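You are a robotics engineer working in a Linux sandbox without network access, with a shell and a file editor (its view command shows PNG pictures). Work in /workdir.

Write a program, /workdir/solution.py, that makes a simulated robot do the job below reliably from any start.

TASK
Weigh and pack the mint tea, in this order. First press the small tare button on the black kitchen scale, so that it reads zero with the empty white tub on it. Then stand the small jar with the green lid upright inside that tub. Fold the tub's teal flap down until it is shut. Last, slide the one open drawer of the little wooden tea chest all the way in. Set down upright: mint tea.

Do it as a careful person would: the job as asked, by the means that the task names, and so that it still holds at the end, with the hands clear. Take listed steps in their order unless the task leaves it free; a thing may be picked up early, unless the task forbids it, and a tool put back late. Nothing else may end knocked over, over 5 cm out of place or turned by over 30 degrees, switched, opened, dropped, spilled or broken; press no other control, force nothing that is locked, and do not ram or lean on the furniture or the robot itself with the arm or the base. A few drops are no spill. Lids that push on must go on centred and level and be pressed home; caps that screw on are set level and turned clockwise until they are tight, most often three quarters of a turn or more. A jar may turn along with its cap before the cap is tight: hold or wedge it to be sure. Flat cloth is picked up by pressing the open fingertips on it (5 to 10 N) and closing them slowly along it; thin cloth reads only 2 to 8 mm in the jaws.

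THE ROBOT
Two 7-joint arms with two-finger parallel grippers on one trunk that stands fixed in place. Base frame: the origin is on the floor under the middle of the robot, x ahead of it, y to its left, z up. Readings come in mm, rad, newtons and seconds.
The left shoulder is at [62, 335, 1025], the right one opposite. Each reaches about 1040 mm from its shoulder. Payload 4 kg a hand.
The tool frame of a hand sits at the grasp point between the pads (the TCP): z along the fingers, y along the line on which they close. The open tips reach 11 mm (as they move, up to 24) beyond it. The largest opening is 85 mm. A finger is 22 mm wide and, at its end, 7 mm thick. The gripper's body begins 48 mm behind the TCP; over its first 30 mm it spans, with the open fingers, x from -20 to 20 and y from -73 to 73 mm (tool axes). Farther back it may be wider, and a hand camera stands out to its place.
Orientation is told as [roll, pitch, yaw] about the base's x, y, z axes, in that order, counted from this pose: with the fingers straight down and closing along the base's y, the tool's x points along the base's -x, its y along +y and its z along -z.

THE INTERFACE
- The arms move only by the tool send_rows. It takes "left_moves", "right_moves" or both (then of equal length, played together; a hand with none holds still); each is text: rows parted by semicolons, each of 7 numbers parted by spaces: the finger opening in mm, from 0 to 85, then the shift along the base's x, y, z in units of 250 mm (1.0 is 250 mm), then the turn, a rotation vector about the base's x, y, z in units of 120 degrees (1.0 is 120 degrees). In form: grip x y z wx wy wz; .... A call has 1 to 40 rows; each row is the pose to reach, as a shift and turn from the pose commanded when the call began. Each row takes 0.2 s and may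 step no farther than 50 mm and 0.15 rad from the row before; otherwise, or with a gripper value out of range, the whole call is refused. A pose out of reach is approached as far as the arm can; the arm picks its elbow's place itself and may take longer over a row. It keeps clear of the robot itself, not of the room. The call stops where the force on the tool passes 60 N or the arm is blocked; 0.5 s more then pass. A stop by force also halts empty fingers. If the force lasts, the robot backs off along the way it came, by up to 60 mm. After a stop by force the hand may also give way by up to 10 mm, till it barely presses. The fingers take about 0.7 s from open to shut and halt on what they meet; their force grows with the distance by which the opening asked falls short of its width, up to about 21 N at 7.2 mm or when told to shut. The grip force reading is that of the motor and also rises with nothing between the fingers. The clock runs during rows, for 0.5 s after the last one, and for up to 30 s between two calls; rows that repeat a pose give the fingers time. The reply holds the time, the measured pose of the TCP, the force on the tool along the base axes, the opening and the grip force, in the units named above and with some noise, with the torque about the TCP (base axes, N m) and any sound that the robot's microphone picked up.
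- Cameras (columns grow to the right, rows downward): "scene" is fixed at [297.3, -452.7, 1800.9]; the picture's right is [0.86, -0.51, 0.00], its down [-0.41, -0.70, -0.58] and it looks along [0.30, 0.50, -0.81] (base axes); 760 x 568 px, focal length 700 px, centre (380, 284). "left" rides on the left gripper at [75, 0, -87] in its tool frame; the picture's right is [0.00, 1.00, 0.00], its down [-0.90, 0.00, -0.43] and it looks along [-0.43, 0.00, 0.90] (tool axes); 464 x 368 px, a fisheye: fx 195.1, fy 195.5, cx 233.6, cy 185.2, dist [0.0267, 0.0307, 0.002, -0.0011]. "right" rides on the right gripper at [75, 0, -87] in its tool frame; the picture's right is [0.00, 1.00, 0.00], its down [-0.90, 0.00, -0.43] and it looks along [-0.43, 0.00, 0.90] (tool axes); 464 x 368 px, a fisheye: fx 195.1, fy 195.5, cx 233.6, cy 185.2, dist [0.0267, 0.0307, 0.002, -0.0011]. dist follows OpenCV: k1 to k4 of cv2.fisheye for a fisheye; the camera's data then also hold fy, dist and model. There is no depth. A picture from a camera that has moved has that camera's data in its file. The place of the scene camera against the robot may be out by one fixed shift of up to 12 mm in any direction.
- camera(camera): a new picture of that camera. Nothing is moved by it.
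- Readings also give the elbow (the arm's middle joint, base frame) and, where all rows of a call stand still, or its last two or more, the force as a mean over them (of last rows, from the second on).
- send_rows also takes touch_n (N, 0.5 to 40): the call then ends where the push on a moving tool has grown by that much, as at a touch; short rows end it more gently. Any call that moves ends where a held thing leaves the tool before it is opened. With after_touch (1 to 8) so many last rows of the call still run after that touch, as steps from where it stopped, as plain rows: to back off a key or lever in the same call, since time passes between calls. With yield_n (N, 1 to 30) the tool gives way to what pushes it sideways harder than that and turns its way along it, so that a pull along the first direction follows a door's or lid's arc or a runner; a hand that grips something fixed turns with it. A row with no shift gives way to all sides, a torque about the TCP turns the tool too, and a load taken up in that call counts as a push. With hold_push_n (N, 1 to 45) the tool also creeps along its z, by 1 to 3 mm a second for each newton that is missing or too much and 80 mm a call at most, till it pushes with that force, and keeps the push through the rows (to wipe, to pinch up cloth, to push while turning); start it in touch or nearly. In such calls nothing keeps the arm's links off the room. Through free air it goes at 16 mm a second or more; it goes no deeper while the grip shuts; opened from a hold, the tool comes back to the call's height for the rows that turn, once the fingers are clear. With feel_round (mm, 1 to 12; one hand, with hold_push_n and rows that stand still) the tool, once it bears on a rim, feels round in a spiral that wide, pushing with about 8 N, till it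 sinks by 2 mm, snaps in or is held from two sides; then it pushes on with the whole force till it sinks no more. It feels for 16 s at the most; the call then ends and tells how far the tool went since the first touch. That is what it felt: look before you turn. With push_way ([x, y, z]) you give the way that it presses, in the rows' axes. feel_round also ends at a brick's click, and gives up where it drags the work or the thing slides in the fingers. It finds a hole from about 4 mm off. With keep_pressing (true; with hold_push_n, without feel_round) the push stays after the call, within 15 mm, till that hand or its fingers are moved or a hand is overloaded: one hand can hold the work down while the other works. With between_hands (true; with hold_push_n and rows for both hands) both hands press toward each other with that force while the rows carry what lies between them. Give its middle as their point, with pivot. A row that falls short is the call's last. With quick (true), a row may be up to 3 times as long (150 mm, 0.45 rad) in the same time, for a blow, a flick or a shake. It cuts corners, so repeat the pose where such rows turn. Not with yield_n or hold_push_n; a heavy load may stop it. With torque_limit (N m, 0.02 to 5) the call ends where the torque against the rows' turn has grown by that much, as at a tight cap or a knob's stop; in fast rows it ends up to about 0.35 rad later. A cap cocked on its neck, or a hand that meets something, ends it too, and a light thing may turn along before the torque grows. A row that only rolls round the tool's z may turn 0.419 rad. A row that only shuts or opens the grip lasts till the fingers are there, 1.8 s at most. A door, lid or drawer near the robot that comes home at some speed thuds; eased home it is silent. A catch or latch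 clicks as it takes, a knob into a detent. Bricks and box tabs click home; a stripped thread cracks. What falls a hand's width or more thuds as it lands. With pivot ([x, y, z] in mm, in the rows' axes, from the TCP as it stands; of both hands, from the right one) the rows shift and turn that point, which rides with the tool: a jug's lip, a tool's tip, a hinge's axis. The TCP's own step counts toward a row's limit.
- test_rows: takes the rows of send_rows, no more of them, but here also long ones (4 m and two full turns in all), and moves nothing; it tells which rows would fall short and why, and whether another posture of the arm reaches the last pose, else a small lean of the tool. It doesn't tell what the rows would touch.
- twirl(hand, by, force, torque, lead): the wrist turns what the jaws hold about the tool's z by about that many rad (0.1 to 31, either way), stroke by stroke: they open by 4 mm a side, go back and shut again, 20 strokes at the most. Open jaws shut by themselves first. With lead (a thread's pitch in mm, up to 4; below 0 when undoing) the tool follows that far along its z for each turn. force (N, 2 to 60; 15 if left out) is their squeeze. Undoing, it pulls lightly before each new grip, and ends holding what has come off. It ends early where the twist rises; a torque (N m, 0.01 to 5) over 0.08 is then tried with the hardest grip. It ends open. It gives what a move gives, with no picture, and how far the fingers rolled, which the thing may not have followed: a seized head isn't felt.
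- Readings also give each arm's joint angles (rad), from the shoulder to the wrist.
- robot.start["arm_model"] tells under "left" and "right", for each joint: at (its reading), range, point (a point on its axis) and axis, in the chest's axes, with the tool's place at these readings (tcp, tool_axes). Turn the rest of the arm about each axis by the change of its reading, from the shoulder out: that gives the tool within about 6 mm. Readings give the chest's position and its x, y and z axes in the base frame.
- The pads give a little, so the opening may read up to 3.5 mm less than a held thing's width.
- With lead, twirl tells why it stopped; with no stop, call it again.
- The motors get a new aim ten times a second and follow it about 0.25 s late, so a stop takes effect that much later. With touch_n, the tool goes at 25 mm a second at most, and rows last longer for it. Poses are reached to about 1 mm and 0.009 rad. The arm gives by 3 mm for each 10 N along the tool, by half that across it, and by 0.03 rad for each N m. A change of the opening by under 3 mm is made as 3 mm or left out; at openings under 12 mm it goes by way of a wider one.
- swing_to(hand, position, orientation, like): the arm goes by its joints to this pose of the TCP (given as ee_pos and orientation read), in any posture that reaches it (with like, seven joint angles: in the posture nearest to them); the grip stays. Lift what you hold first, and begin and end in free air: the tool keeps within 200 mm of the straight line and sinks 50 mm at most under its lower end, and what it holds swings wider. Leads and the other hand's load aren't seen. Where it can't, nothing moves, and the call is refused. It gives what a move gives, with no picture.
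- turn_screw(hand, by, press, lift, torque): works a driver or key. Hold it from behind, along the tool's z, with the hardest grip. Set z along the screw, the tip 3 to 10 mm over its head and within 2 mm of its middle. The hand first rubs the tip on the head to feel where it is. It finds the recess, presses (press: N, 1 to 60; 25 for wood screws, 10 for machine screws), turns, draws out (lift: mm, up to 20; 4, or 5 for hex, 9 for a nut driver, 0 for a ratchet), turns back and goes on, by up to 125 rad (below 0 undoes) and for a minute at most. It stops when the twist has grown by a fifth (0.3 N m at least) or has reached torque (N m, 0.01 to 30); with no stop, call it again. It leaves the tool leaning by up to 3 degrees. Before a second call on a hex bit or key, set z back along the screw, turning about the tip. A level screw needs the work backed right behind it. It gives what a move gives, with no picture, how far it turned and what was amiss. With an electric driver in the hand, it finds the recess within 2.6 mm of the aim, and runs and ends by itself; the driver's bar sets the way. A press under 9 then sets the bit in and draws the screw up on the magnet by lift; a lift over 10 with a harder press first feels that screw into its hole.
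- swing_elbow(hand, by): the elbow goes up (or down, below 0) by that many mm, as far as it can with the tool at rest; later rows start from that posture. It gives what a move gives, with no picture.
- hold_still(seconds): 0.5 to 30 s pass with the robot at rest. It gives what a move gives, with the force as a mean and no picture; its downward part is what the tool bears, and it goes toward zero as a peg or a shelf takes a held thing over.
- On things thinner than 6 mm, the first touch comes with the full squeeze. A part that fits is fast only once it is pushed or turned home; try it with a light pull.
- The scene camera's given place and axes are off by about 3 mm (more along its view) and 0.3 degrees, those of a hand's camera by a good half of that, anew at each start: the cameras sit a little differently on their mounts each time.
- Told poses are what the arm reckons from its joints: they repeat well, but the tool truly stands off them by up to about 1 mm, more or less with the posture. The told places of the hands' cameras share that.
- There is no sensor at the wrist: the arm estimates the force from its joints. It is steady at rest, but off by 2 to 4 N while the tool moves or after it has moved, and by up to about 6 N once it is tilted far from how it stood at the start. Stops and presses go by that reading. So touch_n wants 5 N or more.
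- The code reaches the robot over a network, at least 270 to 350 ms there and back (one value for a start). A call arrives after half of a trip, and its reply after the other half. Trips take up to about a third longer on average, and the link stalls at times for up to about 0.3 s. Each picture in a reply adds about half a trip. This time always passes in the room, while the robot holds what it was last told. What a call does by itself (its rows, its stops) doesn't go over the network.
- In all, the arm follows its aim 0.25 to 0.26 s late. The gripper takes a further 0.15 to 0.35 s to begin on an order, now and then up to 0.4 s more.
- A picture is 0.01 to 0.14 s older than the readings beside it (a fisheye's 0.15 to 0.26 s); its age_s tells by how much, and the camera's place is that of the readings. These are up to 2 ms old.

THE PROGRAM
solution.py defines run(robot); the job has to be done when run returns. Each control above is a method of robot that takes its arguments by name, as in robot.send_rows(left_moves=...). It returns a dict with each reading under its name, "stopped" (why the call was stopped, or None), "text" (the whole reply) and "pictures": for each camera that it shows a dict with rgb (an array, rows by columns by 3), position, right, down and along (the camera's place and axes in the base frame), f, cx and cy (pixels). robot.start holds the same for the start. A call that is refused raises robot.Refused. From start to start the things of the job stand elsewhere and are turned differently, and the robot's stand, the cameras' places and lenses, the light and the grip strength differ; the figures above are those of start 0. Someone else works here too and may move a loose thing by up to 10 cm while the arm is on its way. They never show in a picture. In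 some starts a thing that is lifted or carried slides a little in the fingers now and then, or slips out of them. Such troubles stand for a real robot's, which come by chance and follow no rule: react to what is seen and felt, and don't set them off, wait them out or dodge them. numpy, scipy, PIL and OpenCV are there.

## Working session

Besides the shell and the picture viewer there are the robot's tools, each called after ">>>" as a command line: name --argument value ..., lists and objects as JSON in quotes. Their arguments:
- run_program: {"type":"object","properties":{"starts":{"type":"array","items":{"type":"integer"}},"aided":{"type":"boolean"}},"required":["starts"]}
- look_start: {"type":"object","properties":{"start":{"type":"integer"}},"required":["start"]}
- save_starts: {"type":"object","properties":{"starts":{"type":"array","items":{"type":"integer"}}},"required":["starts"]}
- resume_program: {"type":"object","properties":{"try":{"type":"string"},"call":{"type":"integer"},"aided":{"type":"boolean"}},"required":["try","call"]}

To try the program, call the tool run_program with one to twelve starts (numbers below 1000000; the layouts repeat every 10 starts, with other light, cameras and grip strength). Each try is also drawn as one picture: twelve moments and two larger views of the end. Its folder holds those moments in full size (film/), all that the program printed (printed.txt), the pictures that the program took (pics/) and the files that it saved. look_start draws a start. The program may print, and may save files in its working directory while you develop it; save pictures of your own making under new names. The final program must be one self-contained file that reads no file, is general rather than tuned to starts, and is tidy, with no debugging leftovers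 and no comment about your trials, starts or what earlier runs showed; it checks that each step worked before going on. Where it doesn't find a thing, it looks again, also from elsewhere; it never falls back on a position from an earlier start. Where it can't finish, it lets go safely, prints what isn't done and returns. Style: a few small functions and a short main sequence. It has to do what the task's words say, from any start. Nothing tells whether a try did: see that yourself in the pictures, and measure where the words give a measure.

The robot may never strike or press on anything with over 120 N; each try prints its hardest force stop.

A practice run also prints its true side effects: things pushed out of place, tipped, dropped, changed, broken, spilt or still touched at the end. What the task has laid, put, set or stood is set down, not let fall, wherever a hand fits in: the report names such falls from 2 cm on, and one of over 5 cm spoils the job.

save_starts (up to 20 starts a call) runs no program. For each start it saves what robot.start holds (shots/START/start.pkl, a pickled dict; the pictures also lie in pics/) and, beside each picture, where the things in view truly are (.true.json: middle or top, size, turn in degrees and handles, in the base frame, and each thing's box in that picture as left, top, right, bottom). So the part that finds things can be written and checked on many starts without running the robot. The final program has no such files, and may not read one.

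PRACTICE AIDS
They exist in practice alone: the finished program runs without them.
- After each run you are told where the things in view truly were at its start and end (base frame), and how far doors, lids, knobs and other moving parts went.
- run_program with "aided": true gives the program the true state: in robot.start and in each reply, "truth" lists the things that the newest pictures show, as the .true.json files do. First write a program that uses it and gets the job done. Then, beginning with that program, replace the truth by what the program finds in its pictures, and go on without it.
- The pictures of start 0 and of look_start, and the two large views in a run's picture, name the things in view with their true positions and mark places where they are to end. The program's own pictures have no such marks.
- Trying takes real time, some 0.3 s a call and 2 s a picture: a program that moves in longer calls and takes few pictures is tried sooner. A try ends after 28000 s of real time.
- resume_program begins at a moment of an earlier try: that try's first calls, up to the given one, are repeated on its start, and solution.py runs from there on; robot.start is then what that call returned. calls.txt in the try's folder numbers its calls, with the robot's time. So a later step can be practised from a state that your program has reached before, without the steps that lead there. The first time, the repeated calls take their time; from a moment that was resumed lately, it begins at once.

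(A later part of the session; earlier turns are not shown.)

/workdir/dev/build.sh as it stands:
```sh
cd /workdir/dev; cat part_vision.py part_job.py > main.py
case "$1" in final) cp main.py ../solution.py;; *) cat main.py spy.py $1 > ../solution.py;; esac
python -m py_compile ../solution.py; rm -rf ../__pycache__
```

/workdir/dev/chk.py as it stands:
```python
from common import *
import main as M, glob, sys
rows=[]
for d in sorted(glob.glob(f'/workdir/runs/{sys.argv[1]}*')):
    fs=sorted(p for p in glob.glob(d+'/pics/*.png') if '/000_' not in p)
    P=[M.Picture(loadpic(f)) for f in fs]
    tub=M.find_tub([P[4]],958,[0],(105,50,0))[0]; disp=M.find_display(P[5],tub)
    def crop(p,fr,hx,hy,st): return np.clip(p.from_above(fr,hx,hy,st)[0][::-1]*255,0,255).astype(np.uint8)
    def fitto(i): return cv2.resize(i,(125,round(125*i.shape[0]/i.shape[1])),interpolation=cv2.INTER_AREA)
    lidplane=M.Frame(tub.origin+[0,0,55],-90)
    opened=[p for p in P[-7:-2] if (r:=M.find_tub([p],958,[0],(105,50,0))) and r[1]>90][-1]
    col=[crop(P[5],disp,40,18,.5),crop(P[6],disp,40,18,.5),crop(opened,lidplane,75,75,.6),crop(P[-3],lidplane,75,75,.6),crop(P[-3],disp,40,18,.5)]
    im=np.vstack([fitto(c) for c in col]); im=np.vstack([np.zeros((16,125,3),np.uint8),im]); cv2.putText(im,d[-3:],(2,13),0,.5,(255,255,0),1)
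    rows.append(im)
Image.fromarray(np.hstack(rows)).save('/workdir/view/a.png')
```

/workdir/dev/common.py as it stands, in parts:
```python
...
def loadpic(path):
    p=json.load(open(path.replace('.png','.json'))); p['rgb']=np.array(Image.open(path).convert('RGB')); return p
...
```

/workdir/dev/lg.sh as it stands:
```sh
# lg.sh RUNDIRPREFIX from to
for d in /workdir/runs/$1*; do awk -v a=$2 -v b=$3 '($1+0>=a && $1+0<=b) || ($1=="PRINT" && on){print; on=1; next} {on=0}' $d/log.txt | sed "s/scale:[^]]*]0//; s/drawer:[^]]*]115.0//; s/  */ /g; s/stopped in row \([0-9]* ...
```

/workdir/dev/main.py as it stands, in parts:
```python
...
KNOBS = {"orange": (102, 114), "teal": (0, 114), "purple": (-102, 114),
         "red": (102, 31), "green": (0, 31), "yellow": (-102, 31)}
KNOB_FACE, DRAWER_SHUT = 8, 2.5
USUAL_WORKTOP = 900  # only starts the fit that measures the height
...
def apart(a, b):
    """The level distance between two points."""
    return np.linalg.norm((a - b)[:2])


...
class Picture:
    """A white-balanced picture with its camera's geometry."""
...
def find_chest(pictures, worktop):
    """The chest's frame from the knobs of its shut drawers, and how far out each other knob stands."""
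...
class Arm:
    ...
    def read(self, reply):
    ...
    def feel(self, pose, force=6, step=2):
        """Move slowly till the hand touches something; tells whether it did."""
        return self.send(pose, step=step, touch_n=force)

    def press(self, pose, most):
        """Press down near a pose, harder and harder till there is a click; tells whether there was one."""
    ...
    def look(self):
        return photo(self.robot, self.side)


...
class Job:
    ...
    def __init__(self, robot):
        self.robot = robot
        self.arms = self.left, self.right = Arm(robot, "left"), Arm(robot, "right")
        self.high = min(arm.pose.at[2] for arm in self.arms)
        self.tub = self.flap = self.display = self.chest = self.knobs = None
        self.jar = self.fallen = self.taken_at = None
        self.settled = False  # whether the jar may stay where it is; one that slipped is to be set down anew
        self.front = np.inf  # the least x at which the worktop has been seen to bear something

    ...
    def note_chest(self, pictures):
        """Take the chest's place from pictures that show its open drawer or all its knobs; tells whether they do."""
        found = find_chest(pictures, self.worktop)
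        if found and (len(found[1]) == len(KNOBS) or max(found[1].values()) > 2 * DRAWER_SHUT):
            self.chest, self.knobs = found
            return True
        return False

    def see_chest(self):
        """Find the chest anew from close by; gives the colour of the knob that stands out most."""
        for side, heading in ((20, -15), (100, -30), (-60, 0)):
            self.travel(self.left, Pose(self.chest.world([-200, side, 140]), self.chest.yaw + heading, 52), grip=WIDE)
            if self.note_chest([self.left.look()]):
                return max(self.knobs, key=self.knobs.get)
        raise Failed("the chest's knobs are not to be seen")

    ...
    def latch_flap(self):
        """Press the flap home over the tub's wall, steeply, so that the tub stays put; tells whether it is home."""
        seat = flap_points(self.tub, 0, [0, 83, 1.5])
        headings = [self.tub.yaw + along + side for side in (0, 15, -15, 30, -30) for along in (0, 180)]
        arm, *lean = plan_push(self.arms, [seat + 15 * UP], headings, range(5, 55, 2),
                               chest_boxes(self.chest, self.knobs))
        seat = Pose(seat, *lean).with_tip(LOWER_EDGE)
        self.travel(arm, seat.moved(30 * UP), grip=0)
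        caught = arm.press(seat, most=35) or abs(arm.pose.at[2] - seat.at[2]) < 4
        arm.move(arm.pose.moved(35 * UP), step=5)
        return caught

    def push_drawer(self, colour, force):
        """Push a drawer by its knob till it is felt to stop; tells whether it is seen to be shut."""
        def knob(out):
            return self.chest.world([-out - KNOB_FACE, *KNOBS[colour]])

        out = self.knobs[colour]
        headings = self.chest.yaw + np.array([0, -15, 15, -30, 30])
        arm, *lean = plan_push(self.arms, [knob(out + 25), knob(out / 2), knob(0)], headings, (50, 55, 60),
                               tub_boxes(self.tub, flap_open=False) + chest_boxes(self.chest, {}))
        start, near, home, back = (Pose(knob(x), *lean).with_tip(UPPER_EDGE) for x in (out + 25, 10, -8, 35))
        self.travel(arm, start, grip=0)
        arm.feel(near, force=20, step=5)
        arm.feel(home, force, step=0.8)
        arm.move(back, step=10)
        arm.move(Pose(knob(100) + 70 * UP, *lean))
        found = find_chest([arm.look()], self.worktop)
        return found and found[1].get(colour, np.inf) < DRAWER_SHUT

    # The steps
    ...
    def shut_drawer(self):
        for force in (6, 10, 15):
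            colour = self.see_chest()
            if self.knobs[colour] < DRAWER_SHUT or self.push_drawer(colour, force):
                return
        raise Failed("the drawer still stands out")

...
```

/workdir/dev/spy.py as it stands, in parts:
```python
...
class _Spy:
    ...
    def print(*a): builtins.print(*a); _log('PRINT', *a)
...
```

```bash
cd /workdir/dev; python chk.py 045; cp ../solution.py old/final_045.py; tail -9 ../runs/045_start524/calls.txt; python - <<'E'
from common import *
import main as M, glob
for d in sorted(glob.glob('/workdir/runs/04[45]*')):
    fs=sorted(p for p in glob.glob(d+'/pics/*.png') if '/000_' not in p)
    out=[]
    for f in fs[-2:]:
        r=M.find_chest([M.Picture(loadpic(f))],940); out.append((r[0].origin[:2].round(1).tolist(),round(float(r[0].yaw),1),{k[0]:round(float(v),1) for k,v in r[1].items()}))
    print(d[-3:],out[0][:2],out[0][2]['g'],out[1])
E
bash build.sh
```

```text
59 153.2 s send_rows
60 153.6 s camera
61 158.2 s send_rows
62 164.1 s send_rows
63 168.5 s send_rows
64 170.1 s send_rows
65 171.6 s send_rows
66 171.9 s camera
67 178.4 s send_rows
410 ([899.9, 48.9], 0.7) 115.7 ([899.5, 48.2], 0.4, {'t': -0.7, 'p': -0.3, 'r': 0.4, 'g': -0.0, 'y': 0.6})
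411 ([897.4, 50.8], 0.3) 113.8 ([898.5, 49.9], 0.4, {'t': 0.5, 'p': 0.1, 'r': -0.2, 'g': -0.2, 'y': -0.3})
412 ([946.7, 144.3], 0.2) 115.0 ([946.3, 145.2], -0.0, {'t': 0.4, 'p': -0.4, 'r': -0.3, 'g': 0.2, 'y': 0.1})
413 ([895.7, 100.4], 0.5) 112.6 ([897.1, 99.9], 0.3, {'t': 1.0, 'p': 0.4, 'r': -0.1, 'g': -0.7, 'y': -0.6})
414 ([899.7, 98.3], 0.5) 115.1 ([900.4, 98.8], 0.2, {'t': -0.2, 'p': -0.1, 'r': 0.1, 'g': -0.1, 'y': 0.2})
415 ([894.8, 100.4], 0.4) 114.5 ([895.9, 100.1], 0.6, {'t': -0.3, 'p': -0.2, 'r': 0.2, 'g': -0.0, 'y': 0.3})
416 ([895.6, 51.4], 0.2) 113.0 ([896.9, 51.0], 0.2, {'t': 0.3, 'p': 0.5, 'r': 0.2, 'g': -0.6, 'y': -0.3})
417 ([892.9, 99.6], 0.0) 113.8 ([893.6, 99.0], -0.1, {'t': 0.4, 'p': 0.3, 'r': -0.0, 'g': -0.4, 'y': -0.3})
418 ([896.1, 98.9], -0.2) 112.6 ([898.5, 99.6], -0.5, {'t': 0.3, 'p': 0.2, 'r': 0.1, 'g': -0.4, 'y': -0.2})
419 ([948.9, 50.0], 0.5) 114.2 ([950.4, 50.9], 0.2, {'t': -0.5, 'p': -0.3, 'r': 0.1, 'g': 0.2, 'y': 0.4})
520 ([897.1, 49.0], 0.1) 113.9 ([898.6, 49.2], 0.1, {'t': 0.2, 'p': 0.2, 'r': 0.1, 'g': -0.3, 'y': -0.2})
521 ([893.9, 48.3], 0.1) 113.7 ([895.1, 48.1], -0.0, {'t': 0.2, 'p': 0.4, 'r': 0.2, 'g': -0.6, 'y': -0.2})
522 ([943.2, 151.6], -0.1) 112.3 ([944.9, 151.9], -0.1, {'t': 0.1, 'p': 0.6, 'r': 0.3, 'g': -0.8, 'y': -0.3})
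523 ([893.6, 99.7], 0.5) 112.4 ([894.6, 99.8], 0.2, {'t': 1.6, 'p': 1.0, 'r': -0.2, 'g': -1.1, 'y': -1.2})
524 ([891.1, 97.3], 1.5) 108.7 ([894.6, 98.7], -0.0, {'t': 1.6, 'p': 0.8, 'r': -1.3, 'g': 1.0, 'y': -2.1})
525 ([898.6, 97.5], 0.6) 115.0 ([899.0, 98.0], 0.3, {'t': -0.6, 'p': 0.1, 'r': 0.4, 'g': -0.2, 'y': 0.3})
526 ([896.4, 51.0], 0.4) 115.8 ([895.8, 50.1], 0.3, {'t': -0.9, 'p': -0.4, 'r': 0.3, 'g': 0.3, 'y': 0.7})
527 ([896.4, 98.6], 0.3) 114.0 ([897.8, 98.5], 0.3, {'t': 0.5, 'p': 0.0, 'r': -0.1, 'g': -0.4, 'y': -0.1})
528 ([890.8, 98.4], -0.1) 109.8 ([893.7, 97.8], -0.2, {'t': 1.5, 'p': 1.5, 'r': -0.1, 'g': -1.4, 'y': -1.5})
529 ([948.8, 51.9], 0.6) 115.4 ([947.3, 51.8], 0.4, {'t': -0.1, 'p': 0.2, 'r': 0.1, 'g': -0.1, 'y': -0.0})
```

View /workdir/view/a.png

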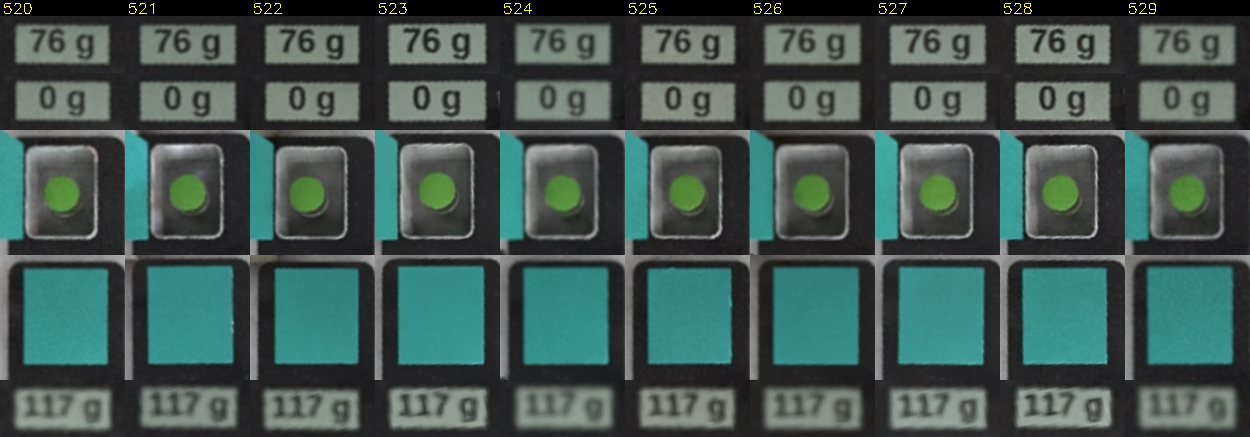

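>>> run_program --starts '[524]' --aided true

```text
start 524: the program ran to its end; ended at 177 s after 67 calls; force stops 0; side effects: none; picture: runs/046_start524/film.png
truly, at the start (base frame, mm): kitchen scale tare button middle [594.0, -225.0, 959.0], slid to -0.0 (shut 0.0, open 2.0); mint tea jar middle [767.0, 48.0, 966.0], turned 138.0 degrees; dummy keeper tub top [698.0, -170.0, 961.0], turned 0.0 degrees; dummy keeper lid middle [698.0, -112.0, 1071.0], turned to 105.0 degrees (shut 0.0, open 105.0); mint tea drawer middle [846.0, 100.0, 972.0], slid to 115.0 (shut 0.0, open 115.0)
truly, at the end (base frame, mm): kitchen scale tare button middle [594.0, -225.0, 959.0], slid to -0.0 (shut 0.0, open 2.0); dummy keeper tub top [699.0, -170.0, 961.0], turned 0.0 degrees; dummy keeper lid middle [699.0, -176.0, 1021.0], turned to -0.0 degrees (shut 0.0, open 105.0); mint tea drawer middle [961.0, 100.0, 972.0], slid to 0.0 (shut 0.0, open 115.0); mango baby food middle [716.0, 366.0, 995.0], turned -18.0 degrees; dummy keeper tub middle [699.0, -170.0, 988.0], turned 0.0 degrees; kitchen scale middle [680.0, -170.0, 949.0], turned -90.0 degrees; baby jar carousel middle [740.0, 440.0, 969.0], turned to -0.0 degrees (shut 0.0, open 360.0)
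truly, parts that move: kitchen scale tare button slides from 0 (shut) to 2 (open) mm: -0 at the start, -0 to 1.4 on the way, -0 at the end; dummy keeper lid turns from 0 (shut) to 105 (open) degrees: 105 at the start, -0 to 105 on the way, -0 at the end; mint tea drawer slides from 0 (shut) to 115 (open) mm: 115 at the start, -0 to 115 on the way, 0 at the end; baby jar carousel turns from 0 (shut) to 360 (open) degrees: -0 at the start, -0 to -0 on the way, -0 at the end; alarm battery flap turns from 0 (shut) to 150 (open) degrees: 0 at the start, 0 to 0 on the way, 0 at the end; berry tea drawer slides from 0 (shut) to 115 (open) mm: 0 at the start, 0 to 0 on the way, 0 at the end; camomile tea drawer slides from 0 (shut) to 115 (open) mm: 0 at the start, 0 to 0 on the way, 0 at the end; fennel tea drawer slides from 0 (shut) to 115 (open) mm: 0 at the start, 0 to 0 on the way, 0 at the end
All done.
```

```bash
cd /workdir/dev; bash lg.sh 046 58 67 230 | sed 's/ q \[.*//'; cat > ../solution.py <<'E'
def run(robot):
    print("\n".join(l[:260] for l in robot.start["text"].split("\n") if not l.startswith(("right", "chest"))))
E
grep -h "feel<push_drawer" ../runs/0{34,43}*/log.txt | awk 'NR%2==0' | sed 's/stopped in row \([0-9]*\).*/touch\1/; s/ q \[.*//; s/feel<push_drawer<shut_drawer//' | cut -c1-130
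```

```text
58 145.0 move<rest<travel<see_chest<shut_drawer r [379.9,-350.2,1206.1] h-0 t25 F [-1.2,0.8,0.4] M -0.09 g 85.2
59 150.7 tr<see_chest<shut_drawer l [699.3,119.8,1080.4] h-14 t52 F [0.3,3.5,2.2] M -0.25 g 85.2
60 PIC 17 left see_chest<shut_drawer jar:[698,-170,988]0 lid:[699,-176,1021]-0.0 
61 155.7 tr<push_drawer<shut_drawer l [725.0,97.8,978.1] h-0 t56 F [-1.6,3.6,2.5] M -0.32 g 0.0
62 161.8 feel<push_drawer<shut_drawer l [849.5,99.7,977.4] h-0 t55 F [-1.6,3.9,1.1] M -0.37 g 0.0
63 166.6 feel<push_drawer<shut_drawer l [861.9,99.5,977.7] h-0 t55 F [-1.4,3.4,1.8] M -0.26 g 0.0 ['heard: thud',"touch20]
64 168.2 move<push_drawer<shut_drawer l [825.9,98.0,976.8] h0 t55 F [0.0,4.0,0.3] M -0.14 g 0.0
65 169.8 move<push_drawer<shut_drawer l [785.8,98.0,1041.5] h-0 t55 F [-0.9,3.0,2.4] M -0.17 g 0.0
66 PIC 18 left push_drawer<shut_drawer jar:[698,-170,988]0 lid:[699,-176,1021]-0.0 drawer:[961,100,972]0.0
67 176.7 move<rest<withdraw l [379.3,520.4,1206.2] h-0 t25 F [0.7,2.0,0.0] M -0.2 g 0.0
PRINT All done.
66 172.0  l [862.4,50.2,977.6] h0 t55 F [0.4,0.3,0.0] M -0.11 g 0.0 ['heard: thud',"touch22
61 175.6  l [862.1,55.7,974.3] h-15 t60 F [1.2,-1.9,0.8] M 0.22 g 0.0 ['heard: thud',"touch14
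67 194.9  l [913.8,161.7,974.5] h-30 t60 F [-3.0,2.0,2.4] M -0.14 g 0.0 ["touch16
65 174.8  l [862.1,99.5,977.6] h0 t55 F [-1.6,0.5,1.6] M -0.23 g 0.0 ['heard: thud',"touch13
59 157.4  l [862.0,97.4,977.3] h-0 t55 F [-1.8,0.4,-1.5] M -0.51 g 0.0 ['heard: thud',"touch17
59 163.8  l [862.5,51.8,977.2] h0 t55 F [0.3,1.3,1.1] M -0.19 g 0.0 ["touch16
75 194.4  l [862.5,96.9,977.2] h0 t55 F [-2.1,-1.3,2.5] M 0.19 g 0.0 ["touch20
71 189.5  l [862.4,100.8,978.2] h0 t55 F [-2.2,0.3,1.1] M 0.02 g 0.0 ['heard: thud',"touch19
59 163.3  l [912.4,50.6,977.5] h0 t55 F [0.3,1.7,1.9] M 0.02 g 0.0 ['heard: thud',"touch16
92 235.8  l [862.2,51.1,977.0] h0 t55 F [0.0,-0.5,2.5] M -0.3 g 0.0 ['heard: thud',"touch21
63 183.8  l [862.0,55.1,975.4] h-14 t60 F [-3.6,-5.2,-2.3] M 0.24 g 0.0 ['heard: thud',"touch12
69 194.9  l [912.7,159.3,976.3] h-15 t55 F [1.2,0.1,2.4] M 0.37 g 0.0 ['heard: thud',"touch16
66 173.3  l [862.4,99.3,978.2] h1 t55 F [-5.6,-2.0,1.0] M 0.15 g 0.0 ['heard: thud',"touch16
66 173.6  l [862.3,97.3,977.7] h0 t55 F [-2.3,-1.7,1.0] M 0.36 g 0.0 ['heard: thud',"touch16
59 166.4  l [862.2,100.0,977.3] h0 t55 F [-2.9,-0.8,0.0] M -0.26 g 0.0 ['heard: thud',"touch19
85 215.8  l [862.0,48.8,977.1] h0 t55 F [-1.1,0.2,1.4] M -0.07 g 0.0 ["touch17
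63 165.4  l [862.0,102.1,977.5] h1 t55 F [0.4,-3.0,-2.8] M 0.1 g 0.0 ["touch12
63 176.3  l [862.3,97.1,978.5] h0 t55 F [-2.6,1.7,-1.1] M -0.25 g 0.0 ['heard: thud',"touch20
62 166.6  l [912.2,49.7,976.9] h0 t55 F [-2.9,0.5,-0.1] M 0.03 g 0.0 ["touch14
```

>>> resume_program --try "045_start524" --call 63 --aided true

```text
start 524: the program ran to its end; ended at 169 s after 0 calls; force stops 0; side effects: none; picture: runs/047_start524/film.png
truly, at the start (base frame, mm): kitchen scale tare button middle [594.0, -225.0, 959.0], slid to -0.0 (shut 0.0, open 2.0); mint tea jar middle [767.0, 48.0, 966.0], turned 138.0 degrees; dummy keeper tub top [698.0, -170.0, 961.0], turned 0.0 degrees; dummy keeper lid middle [698.0, -112.0, 1071.0], turned to 105.0 degrees (shut 0.0, open 105.0); mint tea drawer middle [846.0, 100.0, 972.0], slid to 115.0 (shut 0.0, open 115.0)
truly, at the end (base frame, mm): kitchen scale tare button middle [594.0, -225.0, 959.0], slid to -0.0 (shut 0.0, open 2.0); mint tea jar middle [698.0, -171.0, 988.0], turned 179.0 degrees; dummy keeper lid middle [699.0, -176.0, 1021.0], turned to -0.0 degrees (shut 0.0, open 105.0); mint tea drawer middle [958.0, 100.0, 972.0], slid to 3.0 (shut 0.0, open 115.0); fennel tea jar middle [950.0, 100.0, 1062.0], turned -105.0 degrees; fennel tea drawer middle [961.0, 100.0, 1055.0], slid to 0.0 (shut 0.0, open 115.0); camomile tea jar middle [950.0, -2.0, 979.0], turned -88.0 degrees; breakfast tea jar middle [950.0, 202.0, 979.0], turned -98.0 degrees; camomile tea drawer middle [961.0, -2.0, 972.0], slid to 0.0 (shut 0.0, open 115.0); breakfast tea drawer middle [961.0, 202.0, 972.0], slid to 0.0 (shut 0.0, open 115.0); pine tea chest middle [990.0, 100.0, 1027.0], turned -90.0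 degrees; berry tea jar middle [950.0, -2.0, 1062.0], turned -85.0 degrees; rooibos tea jar middle [950.0, 202.0, 1062.0], turned -98.0 degrees; berry tea drawer middle [961.0, -2.0, 1055.0], slid to 0.0 (shut 0.0, open 115.0); rooibos tea drawer middle [961.0, 202.0, 1055.0], slid to 0.0 (shut 0.0, open 115.0); vegetable top drawer middle [710.0, 270.0, 790.0], slid to 0.0 (shut 0.0, open 420.0)
truly, parts that move: kitchen scale tare button slides from 0 (shut) to 2 (open) mm: -0 at the start, -0 to 1.3 on the way, -0 at the end; dummy keeper lid turns from 0 (shut) to 105 (open) degrees: 105 at the start, -0 to 105 on the way, -0 at the end; mint tea drawer slides from 0 (shut) to 115 (open) mm: 115 at the start, 3 to 115 on the way, 3 at the end; baby jar carousel turns from 0 (shut) to 360 (open) degrees: -0 at the start, -0 to -0 on the way, -0 at the end; alarm battery flap turns from 0 (shut) to 150 (open) degrees: 0 at the start, 0 to 0 on the way, 0 at the end; berry tea drawer slides from 0 (shut) to 115 (open) mm: 0 at the start, 0 to 0 on the way, 0 at the end; camomile tea drawer slides from 0 (shut) to 115 (open) mm: 0 at the start, 0 to 0 on the way, 0 at the end; fennel tea drawer slides from 0 (shut) to 115 (open) mm: 0 at the start, 0 to 0 on the way, 0 at the end
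time: 168.5
left_ee_pos: [858.6, 98.7, 978.1]
left_orientation: [-0.003, 0.962, -3.117]
left_wrist_force: [-1.3, 2.1, 1.0]
left_torque: [-0.14, 0.08, -0.22]
left_finger_gap: 0.0
left_finger_force: 29.3
left_joint angles: [0.588, 0.866, 0.363, 1.213, 0.572, 0.255, -0.998]
left_elbow: [331.3, 156.0, 1296.0]
left joints allow a turn about the tool's z of: [4.538, -3.316]
stopped in row 18 (left hand): the force on the tool changed by as much as was asked; the commanded pose now lies on the row's line, as far along as the tool got
```

```bash
cd /workdir/dev; python - <<'E'
def rep(a,b):
    global s
    assert s.count(a)==1,(a,s.count(a))
    s=s.replace(a,b)
s=open('part_vision.py').read()
rep("KNOB_FACE, DRAWER_SHUT = 8, 2.5","KNOB_FACE, DRAWER_OPEN, DRAWER_SHUT = 8, 5, 1.2")
s=s.rstrip('\n')+'''


def is_flush(knobs, colour):
    """Whether a knob stands no farther out than the others of its row, which are seen from the same height."""
    row = [out for other, out in knobs.items() if other != colour and KNOBS[other][1] == KNOBS[colour][1]]
    return knobs[colour] - np.mean(row or 0) < DRAWER_SHUT
'''
open('part_vision.py','w').write(s)
s=open('part_job.py').read()
rep("self.tub = self.flap = self.display = self.chest = self.knobs = None","self.tub = self.flap = self.display = self.chest = self.knobs = self.drawer = None")
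rep('''from pictures that show its open drawer or all its knobs; tells whether they do."""''','''from pictures that show the drawer that is to be shut; tells whether they do."""''')
rep("if found and (len(found[1]) == len(KNOBS) or max(found[1].values()) > 2 * DRAWER_SHUT):","if found and (self.drawer in found[1] if self.drawer else max(found[1].values()) > DRAWER_OPEN):")
rep('''"""Find the chest anew from close by; gives the colour of the knob that stands out most."""''','''"""Find the chest anew from close by, and note the colour of its open drawer's knob."""''')
rep('''                return max(self.knobs, key=self.knobs.get)
''','''                self.drawer = self.drawer or max(self.knobs, key=self.knobs.get)
                return
''')
rep('''    def push_drawer(self, colour, force):
        """Push a drawer by its knob till it is felt to stop; tells whether it is seen to be shut."""''','''    def push_drawer(self, force):
        """Push the drawer by its knob till it is felt to stop; tells whether it is seen to be shut."""''')
rep("*KNOBS[colour]])\n\n        out = self.knobs[colour]","*KNOBS[self.drawer]])\n\n        out = self.knobs[self.drawer]")
rep("(out + 25, 10, -8, 35)","(out + 25, 10, -15, 35)")
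rep('''        arm.feel(home, force, step=0.8)
''','''        for _ in range(5):  # one touch may come early; at the drawer's stop the hand gets no farther
            before = arm.pose.at
            arm.feel(home, force, step=0.8)
            if apart(arm.pose.at, before) < 1:
                break
''')
rep('''        found = find_chest([arm.look()], self.worktop)
        return found and found[1].get(colour, np.inf) < DRAWER_SHUT
''','''        return self.note_chest([arm.look()]) and is_flush(self.knobs, self.drawer)
''')
rep('''            colour = self.see_chest()
            if self.knobs[colour] < DRAWER_SHUT or self.push_drawer(colour, force):
''','''            self.see_chest()
            if self.push_drawer(force):
''')
rep("arm.press(seat, most=35)","arm.press(seat, most=44)")
open('part_job.py','w').write(s)
E
cat > x_short.py <<'E'

_left = [5]
def _hook(spy, name, kw, chain):
    # first drawer push only: end the slow feels early, as a false touch would
    if name != 'send_rows' or 'push_drawer' not in chain or kw.get('touch_n') != 6: return None
    key = [k for k in kw if k.endswith('_moves')][0]; rows = kw[key].split(';')
    n = 9 if _left[0] == 5 else 0; _left[0] -= 1
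    r = spy._r.send_rows(**{key: ';'.join(rows[:n]) if n else '0 0 0 0 0 0 0'})
    r['stopped'] = 'touch'
    return r
E
bash build.sh x_short.py; python - <<'E'
from common import *
import main as M, glob
for d in sorted(glob.glob('/workdir/runs/04[456]*')):
    f=sorted(glob.glob(d+'/pics/*.png'))[-1]
    print(d[-12:],M.is_flush(M.find_chest([M.Picture(loadpic(f))],940)[1],'green'),end='; ')
E
```

```text
044_start410 True; 044_start411 True; 044_start412 True; 044_start413 True; 044_start414 True; 044_start415 True; 044_start416 True; 044_start417 True; 044_start418 True; 044_start419 True; 045_start520 True; 045_start521 True; 045_start522 True; 045_start523 True; 045_start524 False; 045_start525 True; 045_start526 True; 045_start527 True; 045_start528 True; 045_start529 True; 046_start524 True; 
```

>>> run_program --starts '[524,522]' --aided true

```text
start 524: the program ran to its end; ended at 201 s after 77 calls; force stops 0; side effects: none; picture: runs/048_start524/film.png
truly, at the start (base frame, mm): kitchen scale tare button middle [594.0, -225.0, 959.0], slid to -0.0 (shut 0.0, open 2.0); mint tea jar middle [767.0, 48.0, 966.0], turned 138.0 degrees; dummy keeper tub top [698.0, -170.0, 961.0], turned 0.0 degrees; dummy keeper lid middle [698.0, -112.0, 1071.0], turned to 105.0 degrees (shut 0.0, open 105.0); mint tea drawer middle [846.0, 100.0, 972.0], slid to 115.0 (shut 0.0, open 115.0)
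truly, at the end (base frame, mm): kitchen scale tare button middle [594.0, -225.0, 959.0], slid to -0.0 (shut 0.0, open 2.0); dummy keeper tub top [698.0, -170.0, 961.0], turned 0.0 degrees; dummy keeper lid middle [698.0, -176.0, 1021.0], turned to -0.0 degrees (shut 0.0, open 105.0); mint tea drawer middle [961.0, 100.0, 972.0], slid to 0.0 (shut 0.0, open 115.0); mango baby food middle [716.0, 366.0, 995.0], turned -18.0 degrees; dummy keeper tub middle [698.0, -170.0, 988.0], turned 0.0 degrees; kitchen scale middle [680.0, -170.0, 949.0], turned -90.0 degrees; baby jar carousel middle [740.0, 440.0, 969.0], turned to -0.0 degrees (shut 0.0, open 360.0)
truly, parts that move: kitchen scale tare button slides from 0 (shut) to 2 (open) mm: -0 at the start, -0 to 1.4 on the way, -0 at the end; dummy keeper lid turns from 0 (shut) to 105 (open) degrees: 105 at the start, -0 to 105 on the way, -0 at the end; mint tea drawer slides from 0 (shut) to 115 (open) mm: 115 at the start, -0 to 115 on the way, 0 at the end; baby jar carousel turns from 0 (shut) to 360 (open) degrees: -0 at the start, -0 to -0 on the way, -0 at the end; alarm battery flap turns from 0 (shut) to 150 (open) degrees: 0 at the start, 0 to 0 on the way, 0 at the end; berry tea drawer slides from 0 (shut) to 115 (open) mm: 0 at the start, 0 to 0 on the way, 0 at the end; camomile tea drawer slides from 0 (shut) to 115 (open) mm: 0 at the start, 0 to 0 on the way, 0 at the end; fennel tea drawer slides from 0 (shut) to 115 (open) mm: 0 at the start, 0 to 0 on the way, 0 at the end
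All done.

start 522: the program ran to its end; ended at 222 s after 79 calls; force stops 0; side effects: none; picture: runs/048_start522/film.png
truly, at the start (base frame, mm): kitchen scale tare button middle [644.0, -9.0, 959.0], slid to -0.0 (shut 0.0, open 2.0); mint tea jar middle [571.0, 374.0, 966.0], turned 58.0 degrees; dummy keeper tub top [748.0, 46.0, 961.0], turned 0.0 degrees; dummy keeper lid middle [748.0, 104.0, 1071.0], turned to 105.0 degrees (shut 0.0, open 105.0); mint tea drawer middle [896.0, 150.0, 972.0], slid to 115.0 (shut 0.0, open 115.0)
truly, at the end (base frame, mm): kitchen scale tare button middle [644.0, -9.0, 959.0], slid to -0.0 (shut 0.0, open 2.0); dummy keeper tub top [748.0, 46.0, 961.0], turned 0.0 degrees; dummy keeper lid middle [748.0, 40.0, 1021.0], turned to -0.0 degrees (shut 0.0, open 105.0); mint tea drawer middle [1011.0, 150.0, 972.0], slid to 0.0 (shut 0.0, open 115.0)
truly, parts that move: kitchen scale tare button slides from 0 (shut) to 2 (open) mm: -0 at the start, -0 to 1.2 on the way, -0 at the end; dummy keeper lid turns from 0 (shut) to 105 (open) degrees: 105 at the start, -0 to 105 on the way, -0 at the end; mint tea drawer slides from 0 (shut) to 115 (open) mm: 115 at the start, -0 to 115 on the way, 0 at the end; baby jar carousel turns from 0 (shut) to 360 (open) degrees: -0 at the start, -0 to -0 on the way, -0 at the end; berry tea drawer slides from 0 (shut) to 115 (open) mm: 0 at the start, 0 to 0 on the way, 0 at the end; fennel tea drawer slides from 0 (shut) to 115 (open) mm: 0 at the start, 0 to 0 on the way, 0 at the end; camomile tea drawer slides from 0 (shut) to 115 (open) mm: 0 at the start, 0 to 0 on the way, 0 at the end; alarm battery flap turns from 0 (shut) to 150 (open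) degrees: 0 at the start, 0 to 0 on the way, 0 at the end
All done.
```

```bash
cd /workdir/dev; for s in 524 522; do grep -h "drawer" ../runs/048_start$s/log.txt | tail -15 | sed 's/stopped in row \([0-9]*\).*/touch\1/; s/ q \[.*//; s/<shut_drawer//; s/jar.*drawer:/drawer:/' | grep -E "feel|PIC" | cut -c1-125; echo; done; bash build.sh final; awk 'length>120' ../solution.py; cmp main.py ../solution.py && echo final; cp part_job.py old/part_job_049.py; cp part_vision.py old/part_vision_049.py
```

```text
62 165.0 feel<push_drawer l [849.9,99.0,976.4] h-0 t55 F [-2.2,2.3,2.1] M -0.14 g 0.0  
63 167.7 feel<push_drawer l [856.9,98.7,976.4] h-0 t55 F [-4.9,5.3,2.7] M -0.4 g 0.0  
64 168.8 feel<push_drawer l [857.0,98.8,976.4] h-0 t55 F [-4.7,5.5,2.8] M -0.41 g 0.0  
67 PIC 18 left push_drawer drawer:[956,100,972]4.9
69 PIC 19 left see_chest drawer:[956,100,972]4.9 tub:[698,-170,988]0
71 183.4 feel<push_drawer l [850.1,98.4,977.1] h-0 t55 F [1.7,4.6,2.5] M -0.34 g 0.0  
72 188.6 feel<push_drawer l [861.9,98.5,977.1] h0 t54 F [-0.1,4.1,1.3] M -0.29 g 0.0 ["touch21
73 190.7 feel<push_drawer l [861.9,98.7,976.6] h0 t55 F [-1.1,4.1,1.9] M -0.23 g 0.0 ["touch6
76 PIC 20 left push_drawer drawer:[961,100,972]0.0

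64 186.3 feel<push_drawer l [900.7,157.7,977.0] h-15 t55 F [-7.3,2.6,2.1] M -0.12 g 0.0  
65 188.9 feel<push_drawer l [907.7,157.7,976.9] h-15 t55 F [-6.2,1.2,1.3] M 0.01 g 0.0  
66 190.0 feel<push_drawer l [907.7,157.7,976.9] h-15 t55 F [-6.2,1.1,1.3] M 0.02 g 0.0  
69 PIC 18 left push_drawer drawer:[1006,150,972]4.8 tub:[748,46,988]0
71 PIC 19 left see_chest drawer:[1006,150,972]4.8 tub:[748,46,988]0
73 204.2 feel<push_drawer l [900.0,158.2,973.5] h-15 t60 F [-1.3,2.5,1.0] M 0.04 g 0.0  
74 209.3 feel<push_drawer l [912.1,158.4,974.9] h-15 t60 F [-2.6,2.8,1.5] M -0.09 g 0.0 ['heard: thud',"touch21
75 211.6 feel<push_drawer l [912.2,158.6,975.1] h-15 t60 F [-2.5,3.1,1.3] M 0.06 g 0.0 ["touch7
78 PIC 20 left push_drawer drawer:[1011,150,972]0.0 tub:[748,46,988]0

final
```

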